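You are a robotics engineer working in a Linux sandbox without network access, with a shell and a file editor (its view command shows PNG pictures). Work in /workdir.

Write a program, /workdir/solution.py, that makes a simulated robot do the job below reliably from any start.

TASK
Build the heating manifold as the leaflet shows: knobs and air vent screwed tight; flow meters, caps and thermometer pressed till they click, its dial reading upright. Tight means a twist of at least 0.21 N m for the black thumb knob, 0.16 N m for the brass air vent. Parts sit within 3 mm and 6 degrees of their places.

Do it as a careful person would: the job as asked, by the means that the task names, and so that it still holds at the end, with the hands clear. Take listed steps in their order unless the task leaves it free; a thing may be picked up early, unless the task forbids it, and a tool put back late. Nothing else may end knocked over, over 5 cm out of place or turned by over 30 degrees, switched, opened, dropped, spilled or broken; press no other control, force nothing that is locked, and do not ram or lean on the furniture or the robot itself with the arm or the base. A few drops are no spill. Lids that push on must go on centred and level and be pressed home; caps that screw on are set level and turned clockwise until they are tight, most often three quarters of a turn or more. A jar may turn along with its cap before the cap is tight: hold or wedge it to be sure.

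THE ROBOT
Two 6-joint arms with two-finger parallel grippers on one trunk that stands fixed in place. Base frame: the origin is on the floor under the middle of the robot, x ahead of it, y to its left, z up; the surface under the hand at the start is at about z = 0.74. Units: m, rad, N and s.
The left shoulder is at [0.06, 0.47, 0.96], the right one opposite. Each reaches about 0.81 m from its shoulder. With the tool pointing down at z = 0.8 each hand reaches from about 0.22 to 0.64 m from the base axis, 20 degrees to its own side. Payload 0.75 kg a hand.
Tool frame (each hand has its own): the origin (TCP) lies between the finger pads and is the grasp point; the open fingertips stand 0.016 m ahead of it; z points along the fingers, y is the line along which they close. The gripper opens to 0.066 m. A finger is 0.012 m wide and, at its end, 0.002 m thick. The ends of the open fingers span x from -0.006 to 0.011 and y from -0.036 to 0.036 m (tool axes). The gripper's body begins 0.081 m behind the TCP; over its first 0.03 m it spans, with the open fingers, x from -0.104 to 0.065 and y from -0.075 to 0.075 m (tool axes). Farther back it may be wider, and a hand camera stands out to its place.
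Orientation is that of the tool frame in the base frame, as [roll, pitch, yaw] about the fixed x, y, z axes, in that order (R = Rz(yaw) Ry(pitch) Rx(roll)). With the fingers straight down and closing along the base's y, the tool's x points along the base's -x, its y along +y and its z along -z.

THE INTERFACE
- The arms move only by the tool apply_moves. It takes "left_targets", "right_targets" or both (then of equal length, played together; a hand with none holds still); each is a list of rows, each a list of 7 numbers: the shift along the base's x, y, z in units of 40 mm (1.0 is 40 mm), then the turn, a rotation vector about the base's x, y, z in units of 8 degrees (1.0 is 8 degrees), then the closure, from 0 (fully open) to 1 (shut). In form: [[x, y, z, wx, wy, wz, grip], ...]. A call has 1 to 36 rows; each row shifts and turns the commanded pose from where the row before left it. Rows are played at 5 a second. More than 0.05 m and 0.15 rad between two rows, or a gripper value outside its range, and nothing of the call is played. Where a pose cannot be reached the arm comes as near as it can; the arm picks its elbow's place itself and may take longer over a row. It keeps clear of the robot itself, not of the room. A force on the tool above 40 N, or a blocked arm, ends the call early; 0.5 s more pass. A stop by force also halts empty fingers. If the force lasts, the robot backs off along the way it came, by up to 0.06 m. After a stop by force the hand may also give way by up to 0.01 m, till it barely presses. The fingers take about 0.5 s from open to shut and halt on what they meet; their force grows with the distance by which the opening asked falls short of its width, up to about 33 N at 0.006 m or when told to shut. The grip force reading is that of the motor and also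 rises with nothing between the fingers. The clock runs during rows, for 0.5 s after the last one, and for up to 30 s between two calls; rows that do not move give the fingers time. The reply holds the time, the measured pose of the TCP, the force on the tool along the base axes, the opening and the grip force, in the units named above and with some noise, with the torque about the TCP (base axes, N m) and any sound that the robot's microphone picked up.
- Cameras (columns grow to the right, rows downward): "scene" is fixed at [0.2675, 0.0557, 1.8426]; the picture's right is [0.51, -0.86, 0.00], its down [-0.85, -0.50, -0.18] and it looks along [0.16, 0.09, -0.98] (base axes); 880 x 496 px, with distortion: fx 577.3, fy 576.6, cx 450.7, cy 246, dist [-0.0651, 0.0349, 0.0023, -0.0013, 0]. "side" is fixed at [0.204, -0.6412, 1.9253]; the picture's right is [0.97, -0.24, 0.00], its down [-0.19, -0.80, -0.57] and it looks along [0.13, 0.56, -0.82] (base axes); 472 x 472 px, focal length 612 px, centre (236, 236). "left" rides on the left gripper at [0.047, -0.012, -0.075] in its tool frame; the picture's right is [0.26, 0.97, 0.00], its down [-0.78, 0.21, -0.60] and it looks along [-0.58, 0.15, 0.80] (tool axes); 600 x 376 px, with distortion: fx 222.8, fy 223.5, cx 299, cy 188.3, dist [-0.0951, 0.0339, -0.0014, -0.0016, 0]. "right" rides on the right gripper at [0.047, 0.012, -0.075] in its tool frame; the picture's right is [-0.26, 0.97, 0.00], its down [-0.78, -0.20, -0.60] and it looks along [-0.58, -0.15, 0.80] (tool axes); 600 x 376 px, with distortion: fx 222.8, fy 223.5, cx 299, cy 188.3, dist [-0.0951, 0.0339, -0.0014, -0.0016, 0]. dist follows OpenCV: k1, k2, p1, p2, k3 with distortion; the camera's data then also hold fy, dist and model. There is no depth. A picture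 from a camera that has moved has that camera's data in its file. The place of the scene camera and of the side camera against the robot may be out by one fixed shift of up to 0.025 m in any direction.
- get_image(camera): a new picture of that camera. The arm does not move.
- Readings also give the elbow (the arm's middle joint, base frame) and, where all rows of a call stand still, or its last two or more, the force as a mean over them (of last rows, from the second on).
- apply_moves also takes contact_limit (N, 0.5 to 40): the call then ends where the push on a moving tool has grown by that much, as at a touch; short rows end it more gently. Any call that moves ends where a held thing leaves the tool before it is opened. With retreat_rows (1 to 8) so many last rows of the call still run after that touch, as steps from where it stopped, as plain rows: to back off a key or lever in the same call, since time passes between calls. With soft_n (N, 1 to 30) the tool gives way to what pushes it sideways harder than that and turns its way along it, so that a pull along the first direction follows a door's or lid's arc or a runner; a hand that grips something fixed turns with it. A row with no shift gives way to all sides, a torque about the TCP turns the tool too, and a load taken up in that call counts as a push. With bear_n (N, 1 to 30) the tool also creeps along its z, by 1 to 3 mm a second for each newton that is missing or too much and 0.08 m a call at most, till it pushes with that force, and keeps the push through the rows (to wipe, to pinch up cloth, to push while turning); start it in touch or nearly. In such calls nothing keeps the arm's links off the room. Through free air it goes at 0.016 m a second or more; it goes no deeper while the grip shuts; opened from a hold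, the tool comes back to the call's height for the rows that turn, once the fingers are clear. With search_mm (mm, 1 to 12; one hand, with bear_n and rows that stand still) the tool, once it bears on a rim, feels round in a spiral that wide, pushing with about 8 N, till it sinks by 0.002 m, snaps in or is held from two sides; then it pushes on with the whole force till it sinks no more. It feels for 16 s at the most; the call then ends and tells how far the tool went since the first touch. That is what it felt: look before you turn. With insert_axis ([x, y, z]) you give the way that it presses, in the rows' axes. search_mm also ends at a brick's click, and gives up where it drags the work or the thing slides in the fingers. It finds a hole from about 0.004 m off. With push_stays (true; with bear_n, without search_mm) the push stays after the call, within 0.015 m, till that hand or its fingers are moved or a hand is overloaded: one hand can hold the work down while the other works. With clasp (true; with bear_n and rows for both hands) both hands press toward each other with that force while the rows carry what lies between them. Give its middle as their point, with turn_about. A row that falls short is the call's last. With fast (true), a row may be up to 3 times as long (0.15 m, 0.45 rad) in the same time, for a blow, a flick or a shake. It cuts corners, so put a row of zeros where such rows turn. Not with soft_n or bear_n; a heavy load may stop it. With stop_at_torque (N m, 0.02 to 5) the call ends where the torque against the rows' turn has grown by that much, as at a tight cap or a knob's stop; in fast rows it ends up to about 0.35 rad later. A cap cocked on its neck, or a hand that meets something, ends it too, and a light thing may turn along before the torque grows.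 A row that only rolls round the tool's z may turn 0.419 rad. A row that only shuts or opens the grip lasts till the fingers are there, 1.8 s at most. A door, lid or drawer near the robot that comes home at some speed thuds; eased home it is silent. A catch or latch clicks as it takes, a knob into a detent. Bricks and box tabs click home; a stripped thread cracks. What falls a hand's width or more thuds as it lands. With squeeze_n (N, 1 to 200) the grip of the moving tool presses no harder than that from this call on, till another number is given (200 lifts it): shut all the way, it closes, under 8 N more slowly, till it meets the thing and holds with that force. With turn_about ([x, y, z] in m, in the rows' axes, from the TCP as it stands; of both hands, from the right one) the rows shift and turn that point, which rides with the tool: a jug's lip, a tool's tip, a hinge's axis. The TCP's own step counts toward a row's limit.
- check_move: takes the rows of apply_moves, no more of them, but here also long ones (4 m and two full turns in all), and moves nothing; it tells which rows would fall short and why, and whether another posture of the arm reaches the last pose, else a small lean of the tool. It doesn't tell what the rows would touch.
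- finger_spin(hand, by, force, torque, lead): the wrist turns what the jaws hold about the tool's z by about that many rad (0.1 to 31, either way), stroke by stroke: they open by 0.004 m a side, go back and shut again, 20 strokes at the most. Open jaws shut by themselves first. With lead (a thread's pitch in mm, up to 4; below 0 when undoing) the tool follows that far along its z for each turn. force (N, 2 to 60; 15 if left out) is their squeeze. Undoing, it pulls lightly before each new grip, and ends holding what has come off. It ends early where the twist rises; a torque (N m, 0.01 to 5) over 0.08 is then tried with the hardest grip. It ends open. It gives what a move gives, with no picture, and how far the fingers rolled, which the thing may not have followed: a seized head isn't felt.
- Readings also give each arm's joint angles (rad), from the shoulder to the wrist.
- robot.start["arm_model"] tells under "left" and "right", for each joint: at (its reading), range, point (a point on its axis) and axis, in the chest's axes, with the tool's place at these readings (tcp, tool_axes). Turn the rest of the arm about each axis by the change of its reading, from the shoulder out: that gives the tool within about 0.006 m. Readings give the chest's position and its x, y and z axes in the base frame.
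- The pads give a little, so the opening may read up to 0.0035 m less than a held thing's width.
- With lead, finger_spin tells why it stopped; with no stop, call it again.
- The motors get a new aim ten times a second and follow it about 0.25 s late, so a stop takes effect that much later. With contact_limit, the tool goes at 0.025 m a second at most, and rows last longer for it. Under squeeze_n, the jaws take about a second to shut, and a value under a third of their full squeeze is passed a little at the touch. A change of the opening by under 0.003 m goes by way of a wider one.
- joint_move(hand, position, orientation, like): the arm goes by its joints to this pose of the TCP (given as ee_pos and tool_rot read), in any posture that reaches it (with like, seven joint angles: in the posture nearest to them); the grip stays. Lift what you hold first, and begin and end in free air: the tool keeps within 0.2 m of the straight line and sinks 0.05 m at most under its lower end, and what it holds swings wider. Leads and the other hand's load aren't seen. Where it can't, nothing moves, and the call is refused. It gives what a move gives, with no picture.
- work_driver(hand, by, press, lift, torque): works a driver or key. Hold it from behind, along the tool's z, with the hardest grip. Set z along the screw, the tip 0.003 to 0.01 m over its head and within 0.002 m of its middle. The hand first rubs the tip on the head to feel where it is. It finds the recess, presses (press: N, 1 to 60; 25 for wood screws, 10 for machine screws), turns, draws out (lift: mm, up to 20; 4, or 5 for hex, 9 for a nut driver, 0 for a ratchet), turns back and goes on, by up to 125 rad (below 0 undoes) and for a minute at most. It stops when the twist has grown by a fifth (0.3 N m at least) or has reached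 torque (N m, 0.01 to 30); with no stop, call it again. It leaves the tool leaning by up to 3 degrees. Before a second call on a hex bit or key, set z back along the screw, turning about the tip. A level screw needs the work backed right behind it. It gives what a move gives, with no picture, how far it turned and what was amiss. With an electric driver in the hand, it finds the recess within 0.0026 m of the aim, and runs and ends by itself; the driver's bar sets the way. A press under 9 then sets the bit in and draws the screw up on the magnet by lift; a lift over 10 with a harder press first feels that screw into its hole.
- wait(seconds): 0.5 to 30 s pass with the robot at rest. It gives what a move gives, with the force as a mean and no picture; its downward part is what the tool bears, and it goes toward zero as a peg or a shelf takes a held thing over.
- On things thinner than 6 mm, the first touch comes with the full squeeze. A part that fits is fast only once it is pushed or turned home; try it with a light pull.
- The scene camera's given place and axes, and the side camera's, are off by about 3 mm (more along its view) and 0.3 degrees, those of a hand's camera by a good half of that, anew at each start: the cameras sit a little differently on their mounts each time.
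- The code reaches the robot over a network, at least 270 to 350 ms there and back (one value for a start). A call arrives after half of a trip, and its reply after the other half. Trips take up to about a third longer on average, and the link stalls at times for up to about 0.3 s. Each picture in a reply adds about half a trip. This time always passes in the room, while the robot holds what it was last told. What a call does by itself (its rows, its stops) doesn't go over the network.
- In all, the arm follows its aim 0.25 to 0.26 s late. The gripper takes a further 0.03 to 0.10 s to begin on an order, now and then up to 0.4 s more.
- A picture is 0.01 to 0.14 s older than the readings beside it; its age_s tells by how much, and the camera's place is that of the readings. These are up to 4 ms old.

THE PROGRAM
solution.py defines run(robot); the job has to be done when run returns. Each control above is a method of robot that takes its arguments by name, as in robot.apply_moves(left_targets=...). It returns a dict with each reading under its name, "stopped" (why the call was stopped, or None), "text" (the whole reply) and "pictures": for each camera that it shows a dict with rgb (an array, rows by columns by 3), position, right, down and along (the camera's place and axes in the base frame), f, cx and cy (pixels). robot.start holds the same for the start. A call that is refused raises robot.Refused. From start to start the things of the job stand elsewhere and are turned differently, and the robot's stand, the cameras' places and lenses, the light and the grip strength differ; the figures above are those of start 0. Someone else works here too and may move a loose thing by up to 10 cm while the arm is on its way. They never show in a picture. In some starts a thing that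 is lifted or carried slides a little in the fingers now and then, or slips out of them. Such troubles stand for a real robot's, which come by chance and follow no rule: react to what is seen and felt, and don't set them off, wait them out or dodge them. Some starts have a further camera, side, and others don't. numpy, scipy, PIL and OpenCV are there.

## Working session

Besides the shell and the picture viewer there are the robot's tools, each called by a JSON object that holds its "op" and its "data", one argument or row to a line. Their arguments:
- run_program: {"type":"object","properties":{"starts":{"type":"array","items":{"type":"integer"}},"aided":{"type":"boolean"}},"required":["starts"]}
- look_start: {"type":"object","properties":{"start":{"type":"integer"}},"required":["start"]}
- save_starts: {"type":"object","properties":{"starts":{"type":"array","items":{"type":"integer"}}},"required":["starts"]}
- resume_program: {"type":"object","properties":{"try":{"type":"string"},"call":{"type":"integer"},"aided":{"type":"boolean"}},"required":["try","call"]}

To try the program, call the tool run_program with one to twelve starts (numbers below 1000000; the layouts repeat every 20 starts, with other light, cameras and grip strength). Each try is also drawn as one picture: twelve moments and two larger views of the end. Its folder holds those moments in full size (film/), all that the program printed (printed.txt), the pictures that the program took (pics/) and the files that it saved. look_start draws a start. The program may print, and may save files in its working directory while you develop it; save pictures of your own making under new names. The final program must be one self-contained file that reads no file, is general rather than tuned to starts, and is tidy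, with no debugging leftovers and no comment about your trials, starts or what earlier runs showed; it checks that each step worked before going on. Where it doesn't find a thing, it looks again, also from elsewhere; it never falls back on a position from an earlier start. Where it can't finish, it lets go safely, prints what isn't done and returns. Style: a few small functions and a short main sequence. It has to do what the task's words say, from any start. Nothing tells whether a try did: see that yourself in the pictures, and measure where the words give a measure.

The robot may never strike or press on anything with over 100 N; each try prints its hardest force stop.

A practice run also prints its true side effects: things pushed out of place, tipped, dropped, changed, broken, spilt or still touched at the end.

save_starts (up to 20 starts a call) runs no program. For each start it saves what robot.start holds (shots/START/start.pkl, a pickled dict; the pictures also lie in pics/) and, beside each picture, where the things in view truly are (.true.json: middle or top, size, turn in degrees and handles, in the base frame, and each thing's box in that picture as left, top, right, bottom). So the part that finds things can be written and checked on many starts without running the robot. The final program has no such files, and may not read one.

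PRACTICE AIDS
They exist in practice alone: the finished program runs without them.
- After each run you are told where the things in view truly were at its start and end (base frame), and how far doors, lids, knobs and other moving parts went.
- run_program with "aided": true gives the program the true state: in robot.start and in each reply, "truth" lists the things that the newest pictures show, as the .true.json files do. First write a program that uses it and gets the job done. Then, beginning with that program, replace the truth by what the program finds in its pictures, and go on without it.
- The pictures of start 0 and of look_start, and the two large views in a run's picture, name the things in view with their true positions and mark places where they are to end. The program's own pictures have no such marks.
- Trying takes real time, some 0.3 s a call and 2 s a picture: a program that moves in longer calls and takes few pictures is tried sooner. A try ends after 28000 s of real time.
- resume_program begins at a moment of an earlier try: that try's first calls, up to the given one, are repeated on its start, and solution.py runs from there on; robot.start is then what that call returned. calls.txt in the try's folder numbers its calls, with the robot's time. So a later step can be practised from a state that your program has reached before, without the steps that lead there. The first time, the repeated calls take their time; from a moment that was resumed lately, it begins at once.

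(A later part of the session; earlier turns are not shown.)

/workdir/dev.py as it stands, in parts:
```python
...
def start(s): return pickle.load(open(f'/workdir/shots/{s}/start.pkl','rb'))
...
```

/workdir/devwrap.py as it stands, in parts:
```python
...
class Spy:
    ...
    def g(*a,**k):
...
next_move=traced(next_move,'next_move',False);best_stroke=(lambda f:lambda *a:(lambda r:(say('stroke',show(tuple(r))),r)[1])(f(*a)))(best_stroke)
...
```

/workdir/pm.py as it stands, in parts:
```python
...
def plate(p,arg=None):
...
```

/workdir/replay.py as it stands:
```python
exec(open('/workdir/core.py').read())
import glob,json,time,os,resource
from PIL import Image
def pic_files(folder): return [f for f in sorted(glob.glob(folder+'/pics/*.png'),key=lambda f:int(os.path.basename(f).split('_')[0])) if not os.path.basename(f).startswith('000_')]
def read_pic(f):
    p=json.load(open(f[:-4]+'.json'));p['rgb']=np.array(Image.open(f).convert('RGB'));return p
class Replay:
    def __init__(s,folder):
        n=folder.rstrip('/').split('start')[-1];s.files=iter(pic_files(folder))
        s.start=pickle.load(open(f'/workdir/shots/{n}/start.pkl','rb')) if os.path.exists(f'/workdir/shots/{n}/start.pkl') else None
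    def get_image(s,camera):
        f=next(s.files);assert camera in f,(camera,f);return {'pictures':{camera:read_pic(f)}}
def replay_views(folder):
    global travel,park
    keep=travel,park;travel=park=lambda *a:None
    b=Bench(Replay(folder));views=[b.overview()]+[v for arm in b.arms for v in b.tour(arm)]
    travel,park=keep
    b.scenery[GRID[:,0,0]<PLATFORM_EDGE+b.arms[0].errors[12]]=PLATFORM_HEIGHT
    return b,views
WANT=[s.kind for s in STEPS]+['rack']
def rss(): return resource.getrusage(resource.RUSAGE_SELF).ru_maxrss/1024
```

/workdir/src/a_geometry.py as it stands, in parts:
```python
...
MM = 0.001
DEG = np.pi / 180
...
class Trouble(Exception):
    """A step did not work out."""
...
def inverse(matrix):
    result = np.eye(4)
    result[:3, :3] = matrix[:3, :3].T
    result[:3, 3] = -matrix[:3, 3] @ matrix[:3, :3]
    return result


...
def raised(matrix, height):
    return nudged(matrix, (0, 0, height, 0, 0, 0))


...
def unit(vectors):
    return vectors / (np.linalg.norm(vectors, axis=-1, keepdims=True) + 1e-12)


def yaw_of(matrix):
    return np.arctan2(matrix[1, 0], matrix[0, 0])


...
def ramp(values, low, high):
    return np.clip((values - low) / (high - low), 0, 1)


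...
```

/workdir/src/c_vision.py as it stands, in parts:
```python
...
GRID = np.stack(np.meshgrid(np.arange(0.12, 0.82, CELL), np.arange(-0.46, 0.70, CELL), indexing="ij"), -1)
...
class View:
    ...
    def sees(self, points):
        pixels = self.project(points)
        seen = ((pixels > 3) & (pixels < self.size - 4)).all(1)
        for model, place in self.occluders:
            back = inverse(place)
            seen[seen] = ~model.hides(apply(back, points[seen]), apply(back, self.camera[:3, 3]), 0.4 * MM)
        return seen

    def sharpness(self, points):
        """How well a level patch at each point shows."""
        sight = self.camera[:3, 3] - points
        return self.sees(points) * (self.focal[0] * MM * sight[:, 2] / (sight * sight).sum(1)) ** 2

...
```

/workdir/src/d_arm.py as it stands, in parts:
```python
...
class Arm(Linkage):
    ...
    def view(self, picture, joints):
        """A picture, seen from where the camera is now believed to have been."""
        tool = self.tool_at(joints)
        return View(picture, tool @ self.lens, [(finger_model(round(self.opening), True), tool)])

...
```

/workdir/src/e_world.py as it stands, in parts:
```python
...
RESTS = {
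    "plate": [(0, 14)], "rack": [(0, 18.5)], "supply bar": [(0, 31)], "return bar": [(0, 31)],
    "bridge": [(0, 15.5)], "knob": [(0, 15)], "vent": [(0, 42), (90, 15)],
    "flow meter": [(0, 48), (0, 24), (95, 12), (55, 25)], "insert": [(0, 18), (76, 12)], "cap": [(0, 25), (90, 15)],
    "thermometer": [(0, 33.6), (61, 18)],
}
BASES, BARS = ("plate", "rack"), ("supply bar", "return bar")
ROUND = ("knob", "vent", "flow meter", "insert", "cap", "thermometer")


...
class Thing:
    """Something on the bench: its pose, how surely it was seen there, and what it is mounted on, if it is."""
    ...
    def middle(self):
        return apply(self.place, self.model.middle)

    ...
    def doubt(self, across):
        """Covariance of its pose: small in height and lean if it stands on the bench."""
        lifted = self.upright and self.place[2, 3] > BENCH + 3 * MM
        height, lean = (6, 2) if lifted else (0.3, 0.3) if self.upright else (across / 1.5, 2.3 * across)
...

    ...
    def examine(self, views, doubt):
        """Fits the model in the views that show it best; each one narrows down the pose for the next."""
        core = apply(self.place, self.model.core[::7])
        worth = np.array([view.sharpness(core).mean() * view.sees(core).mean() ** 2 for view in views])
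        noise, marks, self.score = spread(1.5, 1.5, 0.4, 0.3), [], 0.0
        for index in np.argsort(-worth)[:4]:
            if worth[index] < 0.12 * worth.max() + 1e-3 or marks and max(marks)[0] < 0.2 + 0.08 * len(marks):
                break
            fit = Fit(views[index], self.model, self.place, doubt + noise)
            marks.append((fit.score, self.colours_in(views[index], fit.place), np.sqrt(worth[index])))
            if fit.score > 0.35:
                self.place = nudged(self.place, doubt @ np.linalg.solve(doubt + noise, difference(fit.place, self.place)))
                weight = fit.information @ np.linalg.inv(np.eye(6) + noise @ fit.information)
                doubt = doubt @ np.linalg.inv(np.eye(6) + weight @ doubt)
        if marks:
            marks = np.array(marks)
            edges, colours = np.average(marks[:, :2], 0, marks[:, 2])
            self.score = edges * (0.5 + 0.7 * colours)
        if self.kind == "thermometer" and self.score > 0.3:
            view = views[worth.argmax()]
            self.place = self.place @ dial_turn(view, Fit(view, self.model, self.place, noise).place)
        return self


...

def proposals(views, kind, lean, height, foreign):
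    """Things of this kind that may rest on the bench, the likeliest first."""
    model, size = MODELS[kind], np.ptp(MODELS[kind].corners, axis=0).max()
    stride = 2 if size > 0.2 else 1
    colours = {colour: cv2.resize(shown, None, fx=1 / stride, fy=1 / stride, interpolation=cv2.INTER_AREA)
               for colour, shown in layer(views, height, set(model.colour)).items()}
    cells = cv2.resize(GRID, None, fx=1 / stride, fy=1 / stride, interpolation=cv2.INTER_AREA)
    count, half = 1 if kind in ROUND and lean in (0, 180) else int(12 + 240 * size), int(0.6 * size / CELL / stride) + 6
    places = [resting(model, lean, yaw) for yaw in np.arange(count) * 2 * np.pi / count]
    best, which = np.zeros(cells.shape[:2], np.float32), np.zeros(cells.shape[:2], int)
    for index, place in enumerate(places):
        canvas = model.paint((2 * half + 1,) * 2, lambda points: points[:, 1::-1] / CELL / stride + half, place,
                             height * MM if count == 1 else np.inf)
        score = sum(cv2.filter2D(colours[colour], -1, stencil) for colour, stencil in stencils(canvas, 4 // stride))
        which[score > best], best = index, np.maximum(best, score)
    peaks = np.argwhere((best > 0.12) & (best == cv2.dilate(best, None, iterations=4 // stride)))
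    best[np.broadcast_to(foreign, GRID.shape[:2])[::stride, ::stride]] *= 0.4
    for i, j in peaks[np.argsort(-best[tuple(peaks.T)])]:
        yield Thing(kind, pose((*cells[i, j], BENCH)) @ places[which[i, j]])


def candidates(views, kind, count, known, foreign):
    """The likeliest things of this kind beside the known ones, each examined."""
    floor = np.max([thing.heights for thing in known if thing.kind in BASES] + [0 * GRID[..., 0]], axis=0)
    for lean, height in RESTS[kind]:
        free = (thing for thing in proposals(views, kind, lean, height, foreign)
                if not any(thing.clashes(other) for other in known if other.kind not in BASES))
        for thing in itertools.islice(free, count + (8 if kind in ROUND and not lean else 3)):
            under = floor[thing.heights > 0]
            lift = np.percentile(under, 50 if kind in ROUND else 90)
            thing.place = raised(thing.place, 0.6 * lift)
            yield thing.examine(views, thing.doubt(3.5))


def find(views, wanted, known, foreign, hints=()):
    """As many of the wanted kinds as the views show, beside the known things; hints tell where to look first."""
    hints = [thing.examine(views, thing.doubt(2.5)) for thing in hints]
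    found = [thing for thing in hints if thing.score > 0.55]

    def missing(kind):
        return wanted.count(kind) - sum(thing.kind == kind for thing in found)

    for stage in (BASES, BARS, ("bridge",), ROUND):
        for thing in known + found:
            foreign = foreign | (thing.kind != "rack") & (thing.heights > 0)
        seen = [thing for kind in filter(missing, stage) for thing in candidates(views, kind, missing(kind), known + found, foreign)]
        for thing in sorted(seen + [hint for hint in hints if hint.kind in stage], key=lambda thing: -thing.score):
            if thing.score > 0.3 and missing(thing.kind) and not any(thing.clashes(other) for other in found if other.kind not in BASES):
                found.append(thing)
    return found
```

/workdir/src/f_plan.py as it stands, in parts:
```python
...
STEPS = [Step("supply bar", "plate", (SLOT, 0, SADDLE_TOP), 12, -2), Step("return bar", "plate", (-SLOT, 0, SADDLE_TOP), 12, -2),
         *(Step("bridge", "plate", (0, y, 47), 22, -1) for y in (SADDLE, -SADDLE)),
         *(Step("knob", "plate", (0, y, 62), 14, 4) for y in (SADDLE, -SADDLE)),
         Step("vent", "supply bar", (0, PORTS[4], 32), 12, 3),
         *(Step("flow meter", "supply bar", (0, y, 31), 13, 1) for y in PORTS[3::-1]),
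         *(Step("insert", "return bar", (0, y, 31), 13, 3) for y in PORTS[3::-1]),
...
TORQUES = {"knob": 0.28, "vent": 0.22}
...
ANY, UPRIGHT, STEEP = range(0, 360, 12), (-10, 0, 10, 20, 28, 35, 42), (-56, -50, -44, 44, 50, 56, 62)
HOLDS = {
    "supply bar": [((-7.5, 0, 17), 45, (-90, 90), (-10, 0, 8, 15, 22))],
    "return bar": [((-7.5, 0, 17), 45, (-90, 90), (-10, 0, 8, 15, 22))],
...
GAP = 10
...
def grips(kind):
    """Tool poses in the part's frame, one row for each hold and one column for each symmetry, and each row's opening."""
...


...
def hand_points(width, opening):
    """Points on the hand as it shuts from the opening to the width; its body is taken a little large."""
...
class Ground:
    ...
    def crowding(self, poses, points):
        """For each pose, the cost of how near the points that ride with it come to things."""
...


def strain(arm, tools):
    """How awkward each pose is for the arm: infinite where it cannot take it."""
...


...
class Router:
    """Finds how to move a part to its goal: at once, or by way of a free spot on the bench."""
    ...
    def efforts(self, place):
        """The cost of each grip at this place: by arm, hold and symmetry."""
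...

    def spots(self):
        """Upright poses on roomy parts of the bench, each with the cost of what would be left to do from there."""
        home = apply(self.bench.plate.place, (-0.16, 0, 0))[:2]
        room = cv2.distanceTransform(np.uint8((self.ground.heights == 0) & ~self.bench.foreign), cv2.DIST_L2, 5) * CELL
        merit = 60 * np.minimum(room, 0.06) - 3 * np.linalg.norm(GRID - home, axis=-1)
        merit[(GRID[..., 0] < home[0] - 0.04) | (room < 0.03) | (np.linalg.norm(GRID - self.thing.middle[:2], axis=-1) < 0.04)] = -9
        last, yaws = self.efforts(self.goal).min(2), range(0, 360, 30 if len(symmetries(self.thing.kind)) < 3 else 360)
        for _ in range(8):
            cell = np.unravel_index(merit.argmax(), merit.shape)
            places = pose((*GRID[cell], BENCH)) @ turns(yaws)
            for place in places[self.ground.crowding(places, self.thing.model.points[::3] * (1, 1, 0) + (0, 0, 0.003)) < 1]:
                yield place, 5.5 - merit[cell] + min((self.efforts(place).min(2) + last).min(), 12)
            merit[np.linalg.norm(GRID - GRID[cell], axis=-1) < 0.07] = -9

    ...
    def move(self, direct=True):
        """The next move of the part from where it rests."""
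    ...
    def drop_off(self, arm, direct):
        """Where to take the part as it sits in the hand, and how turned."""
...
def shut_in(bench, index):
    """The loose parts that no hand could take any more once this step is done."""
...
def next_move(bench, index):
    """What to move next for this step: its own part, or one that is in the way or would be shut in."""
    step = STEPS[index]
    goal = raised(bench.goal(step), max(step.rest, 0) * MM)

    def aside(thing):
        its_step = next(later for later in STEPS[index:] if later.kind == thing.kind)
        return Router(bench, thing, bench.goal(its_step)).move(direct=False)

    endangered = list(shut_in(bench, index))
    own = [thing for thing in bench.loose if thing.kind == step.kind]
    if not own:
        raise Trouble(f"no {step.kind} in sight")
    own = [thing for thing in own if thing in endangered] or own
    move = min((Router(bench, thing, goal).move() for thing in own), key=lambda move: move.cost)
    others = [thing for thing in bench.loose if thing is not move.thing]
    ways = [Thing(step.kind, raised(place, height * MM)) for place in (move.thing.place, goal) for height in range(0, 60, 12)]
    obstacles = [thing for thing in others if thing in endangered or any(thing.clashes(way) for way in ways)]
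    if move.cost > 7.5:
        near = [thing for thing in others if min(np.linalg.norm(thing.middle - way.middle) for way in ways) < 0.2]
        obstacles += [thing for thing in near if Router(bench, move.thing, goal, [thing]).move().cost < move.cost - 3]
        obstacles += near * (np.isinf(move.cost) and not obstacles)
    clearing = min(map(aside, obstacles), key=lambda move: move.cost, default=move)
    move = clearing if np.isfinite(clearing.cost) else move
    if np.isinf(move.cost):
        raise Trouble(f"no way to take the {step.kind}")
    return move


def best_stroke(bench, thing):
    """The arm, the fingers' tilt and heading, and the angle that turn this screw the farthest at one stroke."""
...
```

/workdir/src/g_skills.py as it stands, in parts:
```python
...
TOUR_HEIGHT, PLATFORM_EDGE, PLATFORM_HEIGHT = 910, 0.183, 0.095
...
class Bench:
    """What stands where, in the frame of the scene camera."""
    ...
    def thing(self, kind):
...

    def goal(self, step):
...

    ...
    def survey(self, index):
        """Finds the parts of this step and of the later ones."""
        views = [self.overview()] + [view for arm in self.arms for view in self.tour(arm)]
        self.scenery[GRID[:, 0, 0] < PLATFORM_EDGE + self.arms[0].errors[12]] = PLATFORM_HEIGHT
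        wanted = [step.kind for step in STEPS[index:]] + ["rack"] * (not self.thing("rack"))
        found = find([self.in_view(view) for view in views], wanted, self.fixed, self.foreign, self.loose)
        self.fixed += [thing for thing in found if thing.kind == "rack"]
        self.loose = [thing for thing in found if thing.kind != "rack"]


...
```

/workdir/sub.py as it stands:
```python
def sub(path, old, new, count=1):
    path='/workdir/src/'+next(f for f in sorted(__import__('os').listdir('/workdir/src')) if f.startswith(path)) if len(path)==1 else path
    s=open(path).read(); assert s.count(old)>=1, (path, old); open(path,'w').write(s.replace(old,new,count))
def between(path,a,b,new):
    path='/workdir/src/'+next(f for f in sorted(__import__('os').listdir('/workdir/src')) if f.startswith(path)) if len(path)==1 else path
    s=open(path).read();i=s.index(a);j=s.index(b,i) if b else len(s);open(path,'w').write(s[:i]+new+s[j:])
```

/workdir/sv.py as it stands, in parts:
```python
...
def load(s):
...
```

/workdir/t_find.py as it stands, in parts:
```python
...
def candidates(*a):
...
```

View /workdir/v/a.png

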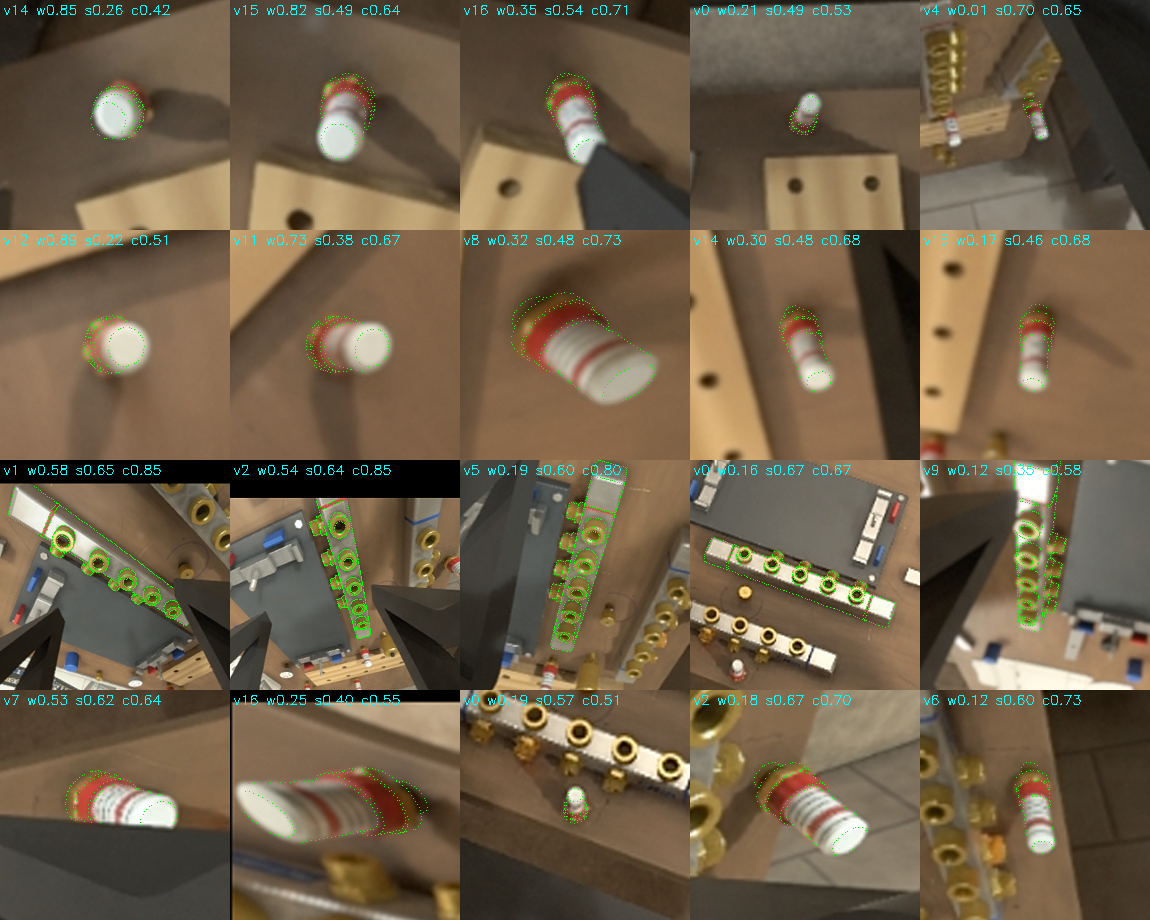

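```bash
cd /workdir && python3 - <<'EOF'
exec(open('/workdir/sub.py').read())
sub('e','''        worth = np.array([view.sharpness(core).mean() * view.sees(core).mean() ** 2 for view in views])
''','''        worth = np.array([view.sharpness(core).mean() * view.sees(core).mean() ** 2 for view in views])
        if self.kind in SLENDER:
            sights = unit(np.array([view.camera[:3, 3] for view in views]) - self.middle)
            worth *= 0.1 + ramp(np.linalg.norm(np.cross(sights, self.place[:3, 2]), axis=1), 0.2, 0.55)
''')
sub('e','''ROUND = ("knob", "vent", "flow meter", "insert", "cap", "thermometer")
''','''SLENDER = ("vent", "flow meter", "insert", "cap")
ROUND = (*SLENDER, "knob", "thermometer")
''')
sub('e','count + (8 if kind in ROUND and not lean else 3)','count + (3 if lean else 9)')
sub('e','marks and max(marks)[0] < 0.2 + 0.08 * len(marks)','marks and max(marks)[0] < 0.16 + 0.08 * len(marks)')
EOF
(python3 t_find.py runs/021_start12? > /tmp/o1 2>&1 &  python3 t_find.py runs/023_start13? > /tmp/o2 2>&1; wait); cat /tmp/o1 /tmp/o2 | cut -c1-215
```

```text
120 21 20s maxerr 2.7 of 16 | low insert 0.51 flow m 0.51 flow m 0.55 | false thermo/lying 0.24[ 0.74 -0.05] thermo 0.24[0.73 0.09] | rival return 0.56 vs supply 0.46 supply 0.63 vs supply 0.51 | lying flow m/lying 
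121 21 22s maxerr 2.2 of 16 | low flow m 0.42 return 0.51 flow m 0.52 | false bridge 0.25[0.57 0.64] thermo/lying 0.25[0.67 0.33] | rival supply 0.53 vs supply 0.42 return 0.51 vs supply 0.38 | lying
122 21 22s maxerr 1.2 of 16 | low insert 0.57 flow m 0.58 flow m 0.58 | false thermo 0.24[ 0.67 -0.19] thermo 0.24[0.67 0.03] | rival supply 0.64 vs supply 0.52 insert 0.67 vs insert/lying 0.52 | lying
123 21 22s maxerr 4.1 of 16 | low flow m/lying 0.58 supply 0.59 insert 0.59 | false thermo 0.27[ 0.74 -0.13] bridge 0.25[0.37 0.64] | rival return 0.59 vs supply 0.45 insert 0.64 vs insert/lying 0.47 | lying flow m/
124 21 20s maxerr 3.2 of 16 | low knob 0.53 insert 0.58 flow m 0.61 | false bridge 0.32[ 0.19 -0.33] bridge 0.31[ 0.19 -0.45] | rival return 0.63 vs return 0.48 insert 0.70 vs insert/lying 0.52 | lying
125 21 22s maxerr 3.2 of 16 | low flow m 0.45 insert 0.51 return 0.51 | false bridge 0.23[0.63 0.64] bridge 0.23[0.46 0.64] | rival return 0.51 vs supply 0.34 insert 0.58 vs insert/lying 0.38 | lying flow m/lying 0.
126 21 27s maxerr 4.3 of 16 | low flow m 0.40 flow m 0.48 insert 0.50 | false thermo 0.25[ 0.69 -0.43] thermo/lying 0.24[ 0.69 -0.36] | rival return 0.53 vs return 0.40 insert 0.55 vs insert/lying 0.42 | lying
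127 21 21s maxerr 2.4 of 16 | low flow m 0.45 insert 0.55 insert 0.56 | false bridge 0.42[ 0.16 -0.27] bridge 0.32[0.15 0.35] | rival return 0.57 vs supply 0.41 insert 0.58 vs insert/lying 0.41 | lying vent/lying 0.
128 21 20s maxerr 4.3 of 16 | low insert 0.42 flow m 0.45 vent 0.46 | false thermo 0.23[ 0.69 -0.05] bridge 0.22[0.51 0.64] | rival insert 0.42 vs insert/lying 0.37 supply 0.62 vs supply 0.51 | lying thermo/lying 0.
129 21 21s maxerr 1.6 of 16 | low flow m 0.55 insert 0.58 insert 0.60 | false bridge 0.34[ 0.69 -0.39] bridge 0.34[ 0.69 -0.32] | rival return 0.63 vs supply 0.45 insert 0.60 vs insert/lying 0.40 | lying
130 21 22s maxerr 3.9 of 16 | low flow m 0.59 insert 0.59 vent 0.61 | false bridge 0.32[ 0.32 -0.36] thermo/lying 0.27[ 0.64 -0.2 ] | rival return 0.62 vs return 0.48 insert 0.63 vs insert/lying 0.44 | lying flow m/
131 21 21s maxerr 2.6 of 16 | low flow m 0.45 return 0.46 flow m/lying 0.57 | false bridge 0.31[ 0.19 -0.33] bridge 0.28[ 0.2  -0.45] | rival supply 0.57 vs supply 0.47 return 0.46 vs supply 0.34 | lying flow m/lyin
132 21 21s maxerr 3.8 of 16 | low flow m 0.53 flow m 0.55 return 0.60 | false thermo/lying 0.26[ 0.66 -0.23] bridge 0.26[0.26 0.62] | rival return 0.60 vs return 0.50 insert 0.61 vs insert/lying 0.40 | lying
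133 21 22s maxerr 3.3 of 16 | low insert 0.51 flow m 0.55 vent 0.56 | false thermo/lying 0.29[ 0.69 -0.22] thermo 0.29[ 0.35 -0.36] | rival return 0.58 vs supply 0.49 insert 0.51 vs insert/lying 0.42 | lying
134 21 20s maxerr 6.5 of 16 | low flow m 0.42 knob 0.44 flow m 0.46 | false bridge 0.25[0.6 0.7] bridge 0.23[0.32 0.7 ] | rival return 0.47 vs supply 0.34 flow m 0.48 vs return 0.31 | lying
   MISSED knob [ 0.289 -0.28   0.749] 0 7
135 21 23s maxerr 4.9 of 16 | low flow m 0.57 insert 0.60 return 0.62 | false thermo 0.26[ 0.72 -0.12] bridge 0.26[0.69 0.7 ] | rival insert 0.63 vs insert/lying 0.48 return 0.62 vs supply 0.46 | lying
136 21 22s maxerr 2.3 of 16 | low insert/lying 0.56 return 0.59 insert 0.60 | false bridge 0.44[ 0.16 -0.27] bridge 0.43[ 0.16 -0.15] | rival insert/lying 0.56 vs insert 0.38 supply 0.65 vs return 0.46 | lying flow 
137 21 21s maxerr 2.3 of 16 | low flow m 0.52 return 0.52 insert 0.56 | false bridge 0.37[ 0.7  -0.42] bridge 0.34[ 0.7  -0.35] | rival supply 0.57 vs supply 0.49 return 0.52 vs return 0.38 | lying
138 21 21s maxerr 3.0 of 16 | low flow m 0.36 flow m 0.45 flow m 0.47 | false bridge 0.23[0.54 0.63] bridge 0.21[0.48 0.63] | rival return 0.54 vs supply 0.47 supply 0.68 vs supply 0.57 | lying
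139 21 20s maxerr 2.3 of 16 | low insert 0.54 insert 0.56 supply 0.59 | false bridge 0.33[0.15 0.3 ] bridge 0.31[0.15 0.31] | rival insert 0.56 vs insert/lying 0.45 insert 0.61 vs insert/lying 0.42 | lying
```

```bash
cd /workdir && python3 - <<'EOF'
exec(open('/workdir/sub.py').read())
sub('e','''        for thing in known + found:
            foreign = foreign | (thing.kind != "rack") & (thing.heights > 0)
        seen = [thing for kind in filter(missing, stage) for thing in candidates(views, kind, missing(kind), known + found, foreign)]
''','''        seen = [thing for kind in filter(missing, stage) for thing in candidates(views, kind, missing(kind), known + found, foreign)]
''')
sub('e','''    for lean, height in RESTS[kind]:
        free = (thing for thing in proposals(views, kind, lean, height, foreign)
''','''    unlikely = np.any([thing.heights > 0 for thing in known if thing.kind != "rack"] + [foreign], axis=0)
    for lean, height in RESTS[kind]:
        free = (thing for thing in proposals(views, kind, lean, height, unlikely)
''')
sub('e','''            under = floor[thing.heights > 0]
            lift = np.percentile(under, 50 if kind in ROUND else 90)
            thing.place = raised(thing.place, 0.6 * lift)
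            yield thing.examine(views, thing.doubt(3.5))
''','''            cells = thing.heights > 0
            thing.place = raised(thing.place, 0.6 * np.percentile(floor[cells], 50 if kind in ROUND else 90))
            thing.examine(views, thing.doubt(3.5))
            thing.score *= 1 - 0.3 * foreign[cells].mean()
            yield thing
''')
sub('e','def proposals(views, kind, lean, height, foreign):','def proposals(views, kind, lean, height, unlikely):')
sub('e','best[np.broadcast_to(foreign, GRID','best[np.broadcast_to(unlikely, GRID')
sub('g','''        self.scenery[GRID[:, 0, 0] < PLATFORM_EDGE + self.arms[0].errors[12]] = PLATFORM_HEIGHT
''','''        platform = GRID[:, 0, 0] < PLATFORM_EDGE + self.arms[0].errors[12]
        self.scenery[platform], self.foreign[platform] = PLATFORM_HEIGHT, True
''')
EOF
cat > t_plan.py <<'EOF'
import os;os.environ['OPENBLAS_NUM_THREADS']='1'
exec(open('replay.py').read())
import sys
cv2.setNumThreads(1)
class Fk: pass
def bench_of(n):
    d=pickle.load(open(f'v/found{n}.pkl','rb'));r=Fk();r.start=pickle.load(open(f'shots/{n}/start.pkl','rb'));b=Bench(r)
    for a,e in zip(b.arms,d['errors']): a.errors=e
    b.plate=Thing('plate',d['plate']);b.fixed=[b.plate]+[Thing(k,p) for k,p,s in d['found'] if k=='rack'];b.loose=[Thing(k,p) for k,p,s in d['found'] if k!='rack'];b.foreign=d['foreign'];b.scenery=d['scenery'];return b
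def tilt(T): return np.degrees(np.arccos(np.clip(-T[2,2],-1,1)))
def simulate(n,verbose=False):
    b=bench_of(n);out=[];t=time.time();moves=0
    try:
      for i,step in enumerate(STEPS):
        for k in range(8):
            m=next_move(b,i);a=m.arm;a.move,a.held=m,inverse(m.grip);place,turn=m.router.drop_off(a,m.direct);moves+=1;own=place is m.router.goal
            T0=m.thing.place@m.grip;T1=place@turn@m.grip;g=m.router.ground
            c=[g.crowding(T[None],hand_points(m.width,m.width+GAP))[0] for T in (T0,T1)]
            line='%s%s:%s(%.0f,%.0f)%s c%.1f t%.0f'%('' if own else '~',a.name[0].upper(),m.thing.kind[:5],*(m.thing.middle[:2]*1000),'' if own else '->(%.0f,%.0f)'%tuple(place[:2,3]*1000),m.cost,tilt(T1))+(' crowd%s/%s'%tuple(c) if max(c)>1 else '')
            if verbose or not own or m.cost>6.5 or max(c)>1: out.append('%d.'%i+line)
            m.thing.place=place@turn
            if own: break
        else: raise Trouble('loop')
        m.thing.place=b.goal(step)@turn
        if step.kind in TORQUES:
            s=best_stroke(b,m.thing)
            if verbose or s[3]<120: out.append('%d.stroke %s %s'%(i,s[0].name[0],s[1:]))
        m.thing.base=b.thing(step.base);b.loose.remove(m.thing);b.fixed.append(m.thing)
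    except Trouble as e: out.append('TROUBLE %d %s'%(i,e))
    print(n,'moves',moves,'%.0fs'%(time.time()-t),' | '.join(out),flush=True);return b
if __name__=='__main__':
    for n in sys.argv[1:]: simulate(n,len(sys.argv)==2)
EOF
timeout 500 python3 t_plan.py 120
```

```text
120 moves 25 10s 0.~L:cap(657,37)->(672,400) c6.6 t44 | 0.L:suppl(389,107) c1.7 t22 | 1.L:retur(305,43) c0.2 t8 | 2.~R:bridg(517,-125)->(378,24) c2.4 t10 | 2.L:bridg(378,24) c0.1 t0 | 3.R:bridg(347,-216) c2.4 t28 | 4.~R:knob(660,-211)->(382,94) c2.9 t28 | 4.L:knob(382,94) c0.0 t0 | 4.stroke l [0, np.int64(40), 180] | 5.R:knob(656,-99) c2.0 t35 | 5.stroke r [35, np.int64(90), 90] | 6.L:vent(532,445) c2.1 t42 | 6.stroke l [42, np.int64(0), 80] | 7.L:flow (286,269) c1.6 t35 | 8.L:flow (300,423) c1.2 t28 | 9.L:flow (269,341) c0.8 t20 | 10.L:flow (367,235) c2.8 t56 | 11.L:inser(444,50) c0.4 t20 | 12.L:inser(482,511) c0.1 t10 | 13.L:inser(381,487) c0.1 t10 | 14.L:inser(535,259) c0.4 t10 | 15.L:cap(672,400) c0.4 t20 | 16.R:cap(455,-246) c3.7 t42 | 17.~R:cap(425,-181)->(344,-36) c2.4 t0 | 17.L:cap(344,-36) c0.1 t10 | 18.~R:cap(531,-224)->(382,24) c2.4 t10 | 18.L:cap(382,24) c0.0 t0 | 19.L:therm(653,273) c2.3 t20
```

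```bash
cd /workdir && (python3 t_plan.py 121 122 123 124 125 126 127 128 129 > /tmp/o1 2>&1 &  python3 t_plan.py 130 131 132 133 134 135 136 137 138 139 > /tmp/o2 2>&1; wait); cat /tmp/o1 /tmp/o2 | sed 's/np.int64//g; s/[0-9]*\.stroke [lr] \[[0-9]*, ([-0-9]*), \([0-9]*\)\]/S\1/g; s/ | [0-9]*\.~[LR]:[a-z ]*([-0-9,]*)->([-0-9,]*) c[0-4]\.[0-9] t[0-9]*\( |\|$\)/ ~\1/g;s/ | [0-9]*\.~[LR]:[a-z ]*([-0-9,]*)->([-0-9,]*) c[0-4]\.[0-9] t[0-9]*\( |\|$\)/ ~\1/g'
```

```text
121 moves 8 34s 0.~L:knob(601,40)->(286,-80) c5.4 t35 ~ | 0.~L:knob(292,40)->(292,-8) c2.6 t0 ~ | 0.~L:knob(292,40)->(292,-8) c2.6 t0 ~ | 0.~L:knob(292,40)->(292,-8) c2.6 t0 ~ | TROUBLE 0 loop
122 moves 10 19s 0.~L:cap(601,-8)->(308,-188) c6.3 t44 ~ | 1.~L:inser(314,34)->(312,-6) c2.4 t0 ~ | 1.~L:inser(314,34)->(312,-6) c2.4 t0 ~ | 1.~L:inser(314,34)->(312,-6) c2.4 t0 ~ ~ | TROUBLE 1 loop
Traceback (most recent call last):
  File "/workdir/t_plan.py", line 32, in <module>
    for n in sys.argv[1:]: simulate(n,len(sys.argv)==2)
                           ~~~~~~~~^^^^^^^^^^^^^^^^^^^^
  File "/workdir/t_plan.py", line 16, in simulate
    m=next_move(b,i);a=m.arm;a.move,a.held=m,inverse(m.grip);place,turn=m.router.drop_off(a,m.direct);moves+=1;own=place is m.router.goal
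  File "<string>", line 1102, in next_move
TypeError: can't multiply sequence by non-int of type 'numpy.bool'
130 moves 21 24s 0.~L:cap(582,-8)->(534,408) c6.4 t44 ~ ~ | S110 ~ | 10.~L:therm(368,449)->(292,-18) c2.5 t0 ~ | 10.~L:inser(316,118)->(274,114) c2.7 t0 ~ | 10.~L:inser(326,160)->(292,182) c2.9 t0 ~ ~ | TROUBLE 10 loop
131 moves 24 11s 0.~L:flow (386,83)->(692,246) c6.0 t42 ~ ~ | S90 | 18.R:cap(452,-316) c4.4 t44 crowd0.0/1.2 ~
132 moves 10 16s 0.~R:cap(615,-22)->(454,-176) c7.4 t44 crowd1.2/0.0 ~ | 1.~L:cap(306,-32)->(306,38) c2.4 t10 ~ | 1.~L:cap(306,-2)->(306,38) c2.3 t0 ~ | 1.~L:cap(306,-2)->(306,38) c2.3 t0 ~ ~ | TROUBLE 1 loop
Traceback (most recent call last):
  File "/workdir/t_plan.py", line 32, in <module>
    for n in sys.argv[1:]: simulate(n,len(sys.argv)==2)
                           ~~~~~~~~^^^^^^^^^^^^^^^^^^^^
  File "/workdir/t_plan.py", line 16, in simulate
    m=next_move(b,i);a=m.arm;a.move,a.held=m,inverse(m.grip);place,turn=m.router.drop_off(a,m.direct);moves+=1;own=place is m.router.goal
  File "<string>", line 1102, in next_move
TypeError: can't multiply sequence by non-int of type 'numpy.bool'
```

```bash
cd /workdir && cat > /tmp/a.py <<'EOF'
__name__='x';exec(open('t_plan.py').read())
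np.set_printoptions(precision=1,linewidth=170,suppress=True)
for n in (121,122,132,138):
  b=bench_of(n)
  for i in (0,1):
    t=next(t for t in b.loose if t.kind==STEPS[i].kind);r=Router(b,t,b.goal(STEPS[i]));r0=Router(b,t,b.goal(STEPS[i]),[x for x in b.loose if x.kind not in BARS])
    print(n,t.kind,t.place[:2,3]*1000,round(yaw_of(t.place)/DEG))
    for nm,rr in(('',r),('free',r0)):
        print('  first',nm,rr.efforts(t.place)[...,0].ravel());print('  last ',nm,rr.efforts(r.goal)[...,0].ravel())
    t.place=r.goal;b.loose.remove(t);b.fixed.append(t)
EOF
python3 - < /tmp/a.py
```

```text
121 supply bar [357.8  20.5] -178
  first  [inf inf inf inf inf inf inf inf inf inf inf inf inf inf inf inf inf inf inf inf]
  last   [inf inf inf inf inf inf inf inf inf inf inf inf inf 1.  0.7 1.4 inf inf inf inf]
  first free [inf inf inf inf inf inf inf inf inf inf inf inf inf inf inf inf inf inf inf inf]
  last  free [inf inf inf inf inf inf inf inf inf inf inf inf inf 1.  0.7 1.4 inf inf inf inf]
121 return bar [212.7  52.2] 178
  first  [inf inf inf inf inf inf inf inf inf inf inf inf inf inf inf inf inf inf inf inf]
  last   [inf inf inf inf inf inf inf inf inf 1.3 1.3 0.5 0.1 0.2 0.4 0.4 0.7 1.3 inf inf]
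  first free [inf inf inf inf inf inf inf inf inf inf inf inf inf inf inf inf inf inf inf inf]
  last  free [inf inf inf inf inf inf inf inf inf 1.3 1.3 0.5 0.1 0.2 0.4 0.4 0.7 1.3 inf inf]
122 supply bar [318.6  11.4] -1
  first  [0.4 0.6 1.4 inf inf 1.5 0.4 0.1 0.1 0.3 0.2 0.  0.1 0.2 0.4 0.4 0.4 0.4 0.9 1.6]
  last   [inf inf inf inf inf inf inf inf inf inf inf inf inf 1.3 1.  1.7 inf inf inf inf]
  first free [0.4 0.6 1.4 inf inf 1.5 0.4 0.1 0.1 0.3 0.2 0.  0.1 0.2 0.4 0.4 0.4 0.4 0.9 1.6]
  last  free [inf inf inf inf inf inf inf inf inf inf inf inf inf 1.3 1.  1.7 inf inf inf inf]
122 return bar [238.7  33.7] -4
  first  [inf inf inf inf inf inf inf inf inf inf inf inf inf inf inf inf inf inf inf inf]
  last   [inf inf inf inf inf inf inf inf inf 1.1 inf 0.6 0.2 0.2 0.4 0.4 0.8 1.5 inf inf]
  first free [inf inf inf inf inf inf inf inf inf inf inf inf inf inf inf inf inf inf inf inf]
  last  free [inf inf inf inf inf inf inf inf inf 1.1 inf 0.6 0.2 0.2 0.4 0.4 0.8 1.5 inf inf]
132 supply bar [343.6  40.6] -2
  first  [0.7 1.7 inf inf inf inf inf 0.7 0.2 0.3 0.1 0.  0.1 0.2 0.4 0.4 0.4 0.4 0.5 1.1]
  last   [inf inf inf inf inf inf inf inf inf inf inf inf 1.5 1.  0.7 1.4 inf inf inf inf]
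  first free [0.7 1.7 inf inf inf inf inf 0.7 0.2 0.3 0.1 0.  0.1 0.2 0.4 0.4 0.4 0.4 0.5 1.1]
  last  free [inf inf inf inf inf inf inf inf inf inf inf inf 1.5 1.  0.7 1.4 inf inf inf inf]
132 return bar [230.8  37. ] 1
  first  [inf inf inf inf inf inf inf inf inf inf inf inf inf inf inf inf inf inf inf inf]
  last   [inf inf inf inf inf inf inf inf inf 1.2 1.3 0.4 0.1 0.2 0.4 0.4 0.6 1.2 inf inf]
  first free [inf inf inf inf inf inf inf inf inf inf inf inf inf inf inf inf inf inf inf inf]
  last  free [inf inf inf inf inf inf inf inf inf 1.2 1.3 0.4 0.1 0.2 0.4 0.4 0.6 1.2 inf inf]
138 supply bar [406.8  -1.3] -180
  first  [inf inf inf inf inf inf inf inf inf inf inf inf inf inf inf inf inf inf inf inf]
  last   [inf inf inf inf inf inf inf inf inf inf inf inf inf inf inf inf inf inf inf inf]
  first free [inf inf inf inf inf inf inf inf inf inf inf inf inf inf inf inf inf inf inf inf]
  last  free [inf inf inf inf inf inf inf inf inf inf inf inf inf inf inf inf inf inf inf inf]
138 return bar [306.3  49.9] 0
  first  [1.7 inf inf inf inf inf inf 4.2 1.3 1.5 1.3 inf 4.1 1.4 0.7 1.6 inf 4.5 1.7 2. ]
  last   [inf inf inf inf inf inf inf inf inf inf inf inf 1.  0.6 0.4 1.  inf inf inf inf]
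  first free [0.5 1.  inf inf inf inf 0.8 0.2 0.1 0.3 0.1 0.  0.1 0.2 0.4 0.4 0.4 0.5 0.5 0.8]
  last  free [inf inf inf inf inf inf inf inf inf inf inf inf 1.  0.6 0.4 1.  inf inf inf inf]
```

```bash
cd /workdir && python3 - <<'EOF'
exec(open('/workdir/sub.py').read())
between('f','    "supply bar": [((-7.5','    "bridge":','''    **dict.fromkeys(BARS, [((0, 0, 40), 21, range(0, 360, 30), UPRIGHT[:-1])]),
''')
between('f','    if move.cost > 7.5:','    clearing = ','''    hindrance = move.router.hindrance()
    if hindrance > 5:
        near = [thing for thing in others if min(np.linalg.norm(thing.middle - way.middle) for way in ways) < 0.2]
        obstacles += [thing for thing in near if Router(bench, move.thing, goal, [thing]).hindrance() < hindrance - 2.5]
        if np.isinf(hindrance) and not obstacles:
            obstacles = sorted(near, key=lambda thing: np.linalg.norm(thing.middle - move.thing.middle))[:1]
''')
sub('f','''    def spots(self):''','''    def hindrance(self):
        """The cost of the best grip where the part rests and of the best one at its goal."""
        return self.efforts(self.thing.place).min() + self.efforts(self.goal).min()

    def spots(self):''')
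EOF
cat > tp.sh <<'EOF'
(python3 t_plan.py 120 121 122 123 124 125 126 127 128 129 > /tmp/o1 2>&1 &  python3 t_plan.py 130 131 132 133 134 135 136 137 138 139 > /tmp/o2 2>&1; wait); cat /tmp/o1 /tmp/o2 | python3 -c "
import sys,re
for l in sys.stdin:
    l=l.replace('np.int64','');l=re.sub(r'\d+\.stroke ([lr]) \[(\d+), \(?[-\d]+\)?, (\d+)\]',r'S\3',l);l=re.sub(r'\d+\.~[LR]:[a-z ]*\([-\d,]*\)->\([-\d,]*\) c[0-4]\.\d t\d+(?= \||$)','~',l);print(l.strip().replace(' | ',' '))
"
EOF
sh tp.sh
```

```text
120 moves 25 9s 0.~L:cap(657,37)->(672,400) c6.6 t44 ~ ~ S90 S80 ~ ~
121 moves 13 9s 0.~L:knob(601,40)->(286,-80) c5.4 t35 ~ ~ ~ ~ ~ ~ ~ ~ ~ TROUBLE 3 loop
122 moves 23 8s 0.~L:cap(601,-8)->(308,-188) c6.3 t44 ~ ~ S110
123 moves 24 10s ~ ~ S100 S100 ~ ~
124 moves 24 9s ~ ~ S110 9.~L:cap(618,47)->(328,116) c6.3 t44 ~ 18.R:cap(280,-270) c4.4 t42 crowd0.0/1.2
125 moves 10 8s ~ ~ ~ ~ ~ ~ ~ ~ TROUBLE 2 loop
126 moves 23 10s 0.~L:cap(597,38)->(602,332) c5.9 t35 ~ S110 18.R:cap(665,-164) c3.9 t42 crowd0.0/1.2 ~
127 moves 16 14s ~ ~ ~ ~ ~ ~ ~ ~ ~ ~ TROUBLE 6 loop
128 moves 13 9s 0.~L:cap(621,34)->(618,298) c6.2 t44 ~ ~ ~ ~ ~ ~ ~ ~ ~ TROUBLE 3 loop
129 moves 13 9s ~ ~ ~ ~ ~ ~ ~ ~ TROUBLE 5 no way to take the knob
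130 moves 21 17s 0.~L:cap(582,-8)->(534,408) c6.4 t44 ~ ~ S110 ~ ~ ~ ~ ~ ~ ~ ~ TROUBLE 10 loop
131 moves 24 10s 0.~L:flow (386,83)->(692,246) c6.0 t42 ~ ~ S90 18.R:cap(452,-316) c4.4 t44 crowd0.0/1.2 ~
132 moves 22 7s 0.~R:cap(615,-22)->(454,-176) c7.4 t44 crowd1.2/0.0 ~ S110 14.L:inser(583,101) c6.9 t50 crowd1.2/4.0
133 moves 21 8s 0.~L:therm(630,134)->(334,432) c6.9 t20 ~ ~ S100 S80 TROUBLE 18 no way to take the cap
134 moves 24 11s ~ S100 S80 ~ ~ ~
135 moves 26 13s 0.~L:cap(647,80)->(390,228) c5.6 t44 ~ ~ S90 S80 ~ ~ 19.~L:therm(641,225)->(370,114) c5.7 t35
136 moves 11 5s ~ S110 TROUBLE 10 no way to take the flow meter
137 moves 14 9s ~ ~ ~ ~ ~ ~ ~ ~ ~ TROUBLE 5 loop
138 moves 30 39s 0.~L:inser(671,122)->(332,-148) c6.6 t42 ~ ~ ~ S100 17.R:cap(334,-300) c4.3 t42 crowd0.0/1.2 ~ ~ ~ ~ ~ ~ ~ ~ TROUBLE 18 loop
139 moves 26 12s 0.~L:cap(653,71)->(402,-68) c6.5 t44 3.~R:bridg(557,-56)->(350,74) c6.3 t35 ~ S100 S100 10.~L:cap(655,185)->(350,144) c5.1 t35 ~ ~
```

```bash
cd /workdir && cat > /tmp/a.py <<'EOF'
__name__='x';exec(open('t_plan.py').read())
np.set_printoptions(precision=1,linewidth=170,suppress=True)
def until(n,idx):
    b=bench_of(n)
    for i,step in enumerate(STEPS[:idx]):
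        for k in range(8):
            m=next_move(b,i);a=m.arm;a.move,a.held=m,inverse(m.grip);place,turn=m.router.drop_off(a,m.direct);m.thing.place=place@turn
            if place is m.router.goal: break
        m.thing.place=b.goal(step)@turn;m.thing.base=b.thing(step.base);b.loose.remove(m.thing);b.fixed.append(m.thing)
    return b
if 1:
 for n,idx in ((121,3),(125,2),(127,6),(129,5),(130,10),(133,18),(136,10),(137,5),(138,18)):
  b=until(n,idx);step=STEPS[idx];goal=raised(b.goal(step),max(step.rest,0)*MM);print(n,idx,step.kind,goal[:3,3]*1000,'shut in:',[(t.kind,t.middle*1000) for t in shut_in(b,idx)])
  for t in b.loose:
    if t.kind==step.kind:
        r=Router(b,t,goal);f=r.efforts(t.place).min(2);l=r.efforts(goal).min(2);print('  at',t.middle*1000,'up' if t.upright else 'lying','yaw %.0f'%(yaw_of(t.place)/DEG));print('   first',*f);print('   last ',*l)
EOF
python3 - < /tmp/a.py
```

```text
121 3 bridge [470.  -62.4 787. ] shut in: []
  at [ 563.  -102.7  747.6] up yaw 73
   first [inf inf inf inf inf inf] [inf inf inf inf inf inf]
   last  [0.6 1.2 0.4 0.3 0.6 0.9] [inf inf inf inf inf inf]
125 2 bridge [482.7 177.6 787. ] shut in: []
  at [390.8   2.9 747.5] up yaw -91
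   first [inf inf inf inf inf inf] [inf inf inf inf inf inf]
   last  [inf inf inf inf inf inf] [0.2 0.  0.1 0.3 0.6 1. ]
  at [ 243.3 -248.9  747.7] up yaw -81
   first [inf inf inf inf inf inf] [inf inf inf inf inf inf]
   last  [inf inf inf inf inf inf] [0.2 0.  0.1 0.3 0.6 1. ]
127 6 vent [496.6 -20.9 799. ] shut in: []
  at [386.2 234.5 755.1] lying yaw 24
   first [inf inf inf inf inf inf inf inf inf inf inf inf inf inf] [inf inf inf inf inf inf inf inf inf inf inf inf inf inf]
   last  [inf inf inf 0.8 0.4 0.5 1.  2.1 1.7 1.4 1.1 1.7 2.1 2.5] [inf inf inf inf 1.7 1.1 0.8 2.2 1.7 1.3 0.8 1.5 2.1 2.7]
129 5 knob [463.2 -30.  806. ] shut in: []
  at [591.9 -22.4 749.3] up yaw -0
   first [inf inf inf inf inf inf inf] [inf inf inf inf inf inf inf]
   last  [1.5 inf 1.2 0.3 0.4 0.5 1.1] [inf inf inf 1.2 0.5 0.5 0.9]
130 10 flow meter [501.5 134.8 796. ] shut in: []
  at [242.9 400.7 750.1] lying yaw -93
   first [inf inf inf inf inf inf inf inf inf inf inf inf inf inf inf inf inf inf inf inf inf] [inf inf inf inf inf inf inf inf inf inf inf inf inf inf inf inf inf inf inf inf inf]
   last  [inf inf inf inf inf inf inf inf inf inf inf inf inf inf 4.3 inf inf inf inf 4.2 4.3] [0.4 0.8 0.1 0.2 0.4 0.6 1.3 0.5 0.9 0.1 0.2 0.4 0.5 1.2 2.  1.7 1.3 1.4 1.8 2.1 2.5]
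133 18 cap [495.9 147.1 795.5] shut in: []
  at [658.4  41.4 757.6] up yaw 0
   first [inf inf inf inf inf inf inf inf inf inf inf inf inf inf] [inf inf inf inf inf inf inf inf inf inf inf inf inf inf]
   last  [inf inf inf inf inf inf inf inf inf inf inf inf inf inf] [0.3 0.2 0.1 0.2 0.5 0.9 1.4 2.  1.6 1.3 1.4 1.8 2.2 2.9]
136 10 flow meter [496.6 133.6 796. ] shut in: []
  at [580.8 361.6 747.2] lying yaw -166
   first [inf inf inf inf inf inf inf inf inf inf inf inf inf inf inf inf inf inf inf inf inf] [inf inf inf inf inf inf inf inf inf inf inf inf inf inf inf inf inf inf inf inf inf]
   last  [inf inf inf inf inf inf inf inf inf inf inf inf inf inf 4.2 inf inf inf inf 4.1 4.2] [0.4 0.7 0.1 0.2 0.4 0.8 1.3 0.4 0.8 0.1 0.2 0.4 0.6 1.3 1.9 1.6 1.3 1.4 1.7 2.1 2.5]
137 5 knob [470.8 -62.  806. ] shut in: []
  at [584.4 -16.2 749.3] up yaw 0
   first [inf inf inf inf inf inf inf] [inf inf inf inf inf inf inf]
   last  [0.6 1.3 0.2 0.2 0.4 0.6 1.2] [inf inf inf inf inf 1.2 0.9]
138 18 cap [481.8 133.6 795.5] shut in: []
  at [644.2  35.8 757.6] up yaw 0
   first [inf inf inf inf inf inf inf inf inf inf inf inf inf inf] [inf inf inf inf inf inf inf inf inf inf inf inf inf inf]
   last  [inf inf inf inf inf inf inf inf inf inf inf inf inf inf] [0.3 0.3 0.1 0.2 0.5 0.8 1.3 2.2 1.6 1.3 1.4 1.8 2.1 2.8]
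```

```bash
cd /workdir && cat > /tmp/b.py <<'EOF'
exec(open('/tmp/a.py').read().split('if 1:')[0])
for n in range(120,140):
    b=bench_of(n);out=[]
    for t in b.loose:
        r=Router(b,t,b.plate.place,b.loose);e=r.efforts(t.place)
        if e.min()>3.5:
            tools,w=grips(t.kind);s=min(strain(a,(t.place@tools).reshape(-1,4,4)).min() for a in b.arms)
            out.append('%s%s(%.0f,%.0f)rel(%.0f,%.0f) %.1f/%.1f'%(t.kind,'' if t.upright else '/lying',*(t.middle[:2]*1000),*((t.middle-b.plate.middle)[:2]*1000),e.min(),s))
    print(n,b.plate.place[:2,3]*1000,[a.errors[12:14]*1000 for a in b.arms][0],*out)
EOF
python3 - < /tmp/b.py
```

```text
120 [542.4  94. ] [ 8.8 -2.5]
121 [470.4  59.6] [-10.9  10.6] bridge(563,-103)rel(93,-162) inf/0.7
122 [465.3  35. ] [ -6.8 -13.1]
123 [532.9  59. ] [ 5.7 13.9]
124 [487.9  47.4] [ 20.2 -10.9]
125 [483.4  55.6] [9.4 3.7] bridge(391,3)rel(-93,-53) inf/0.1 bridge(243,-249)rel(-240,-304) inf/0.0
126 [473.4  62. ] [ 1.5 11.9]
127 [459.6  63.1] [-14.6  13.9] vent/lying(386,235)rel(-73,171) inf/0.9
128 [491.   58.6] [23.6  3.7] bridge(239,-210)rel(-252,-269) inf/0.0
129 [463.5  92. ] [-15.6  -5.3] knob(592,-22)rel(128,-114) inf/1.6
130 [464.6  50.7] [-12.1   0.7] flow meter/lying(243,401)rel(-222,350) inf/1.0
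131 [489.5  45.6] [ 1.1 -3.9]
132 [465.4  39.6] [ -4.6 -11. ]
133 [532.6  63. ] [-3.  19.6] cap(658,41)rel(126,-22) inf/inf
134 [526.7 112.4] [11.5  7.8]
135 [530.2 116.3] [-1.6 12.9]
136 [459.7  49.6] [-19.5   1.2] flow meter/lying(581,362)rel(121,312) inf/inf insert/lying(552,300)rel(92,251) inf/1.1
137 [471.4  60. ] [-10.    8.1] knob(584,-16)rel(113,-76) inf/1.1
138 [518.8  49.6] [-8.1  2.7] cap(644,36)rel(125,-14) inf/inf
139 [509.6 142.7] [-24.4  -5.2]
```

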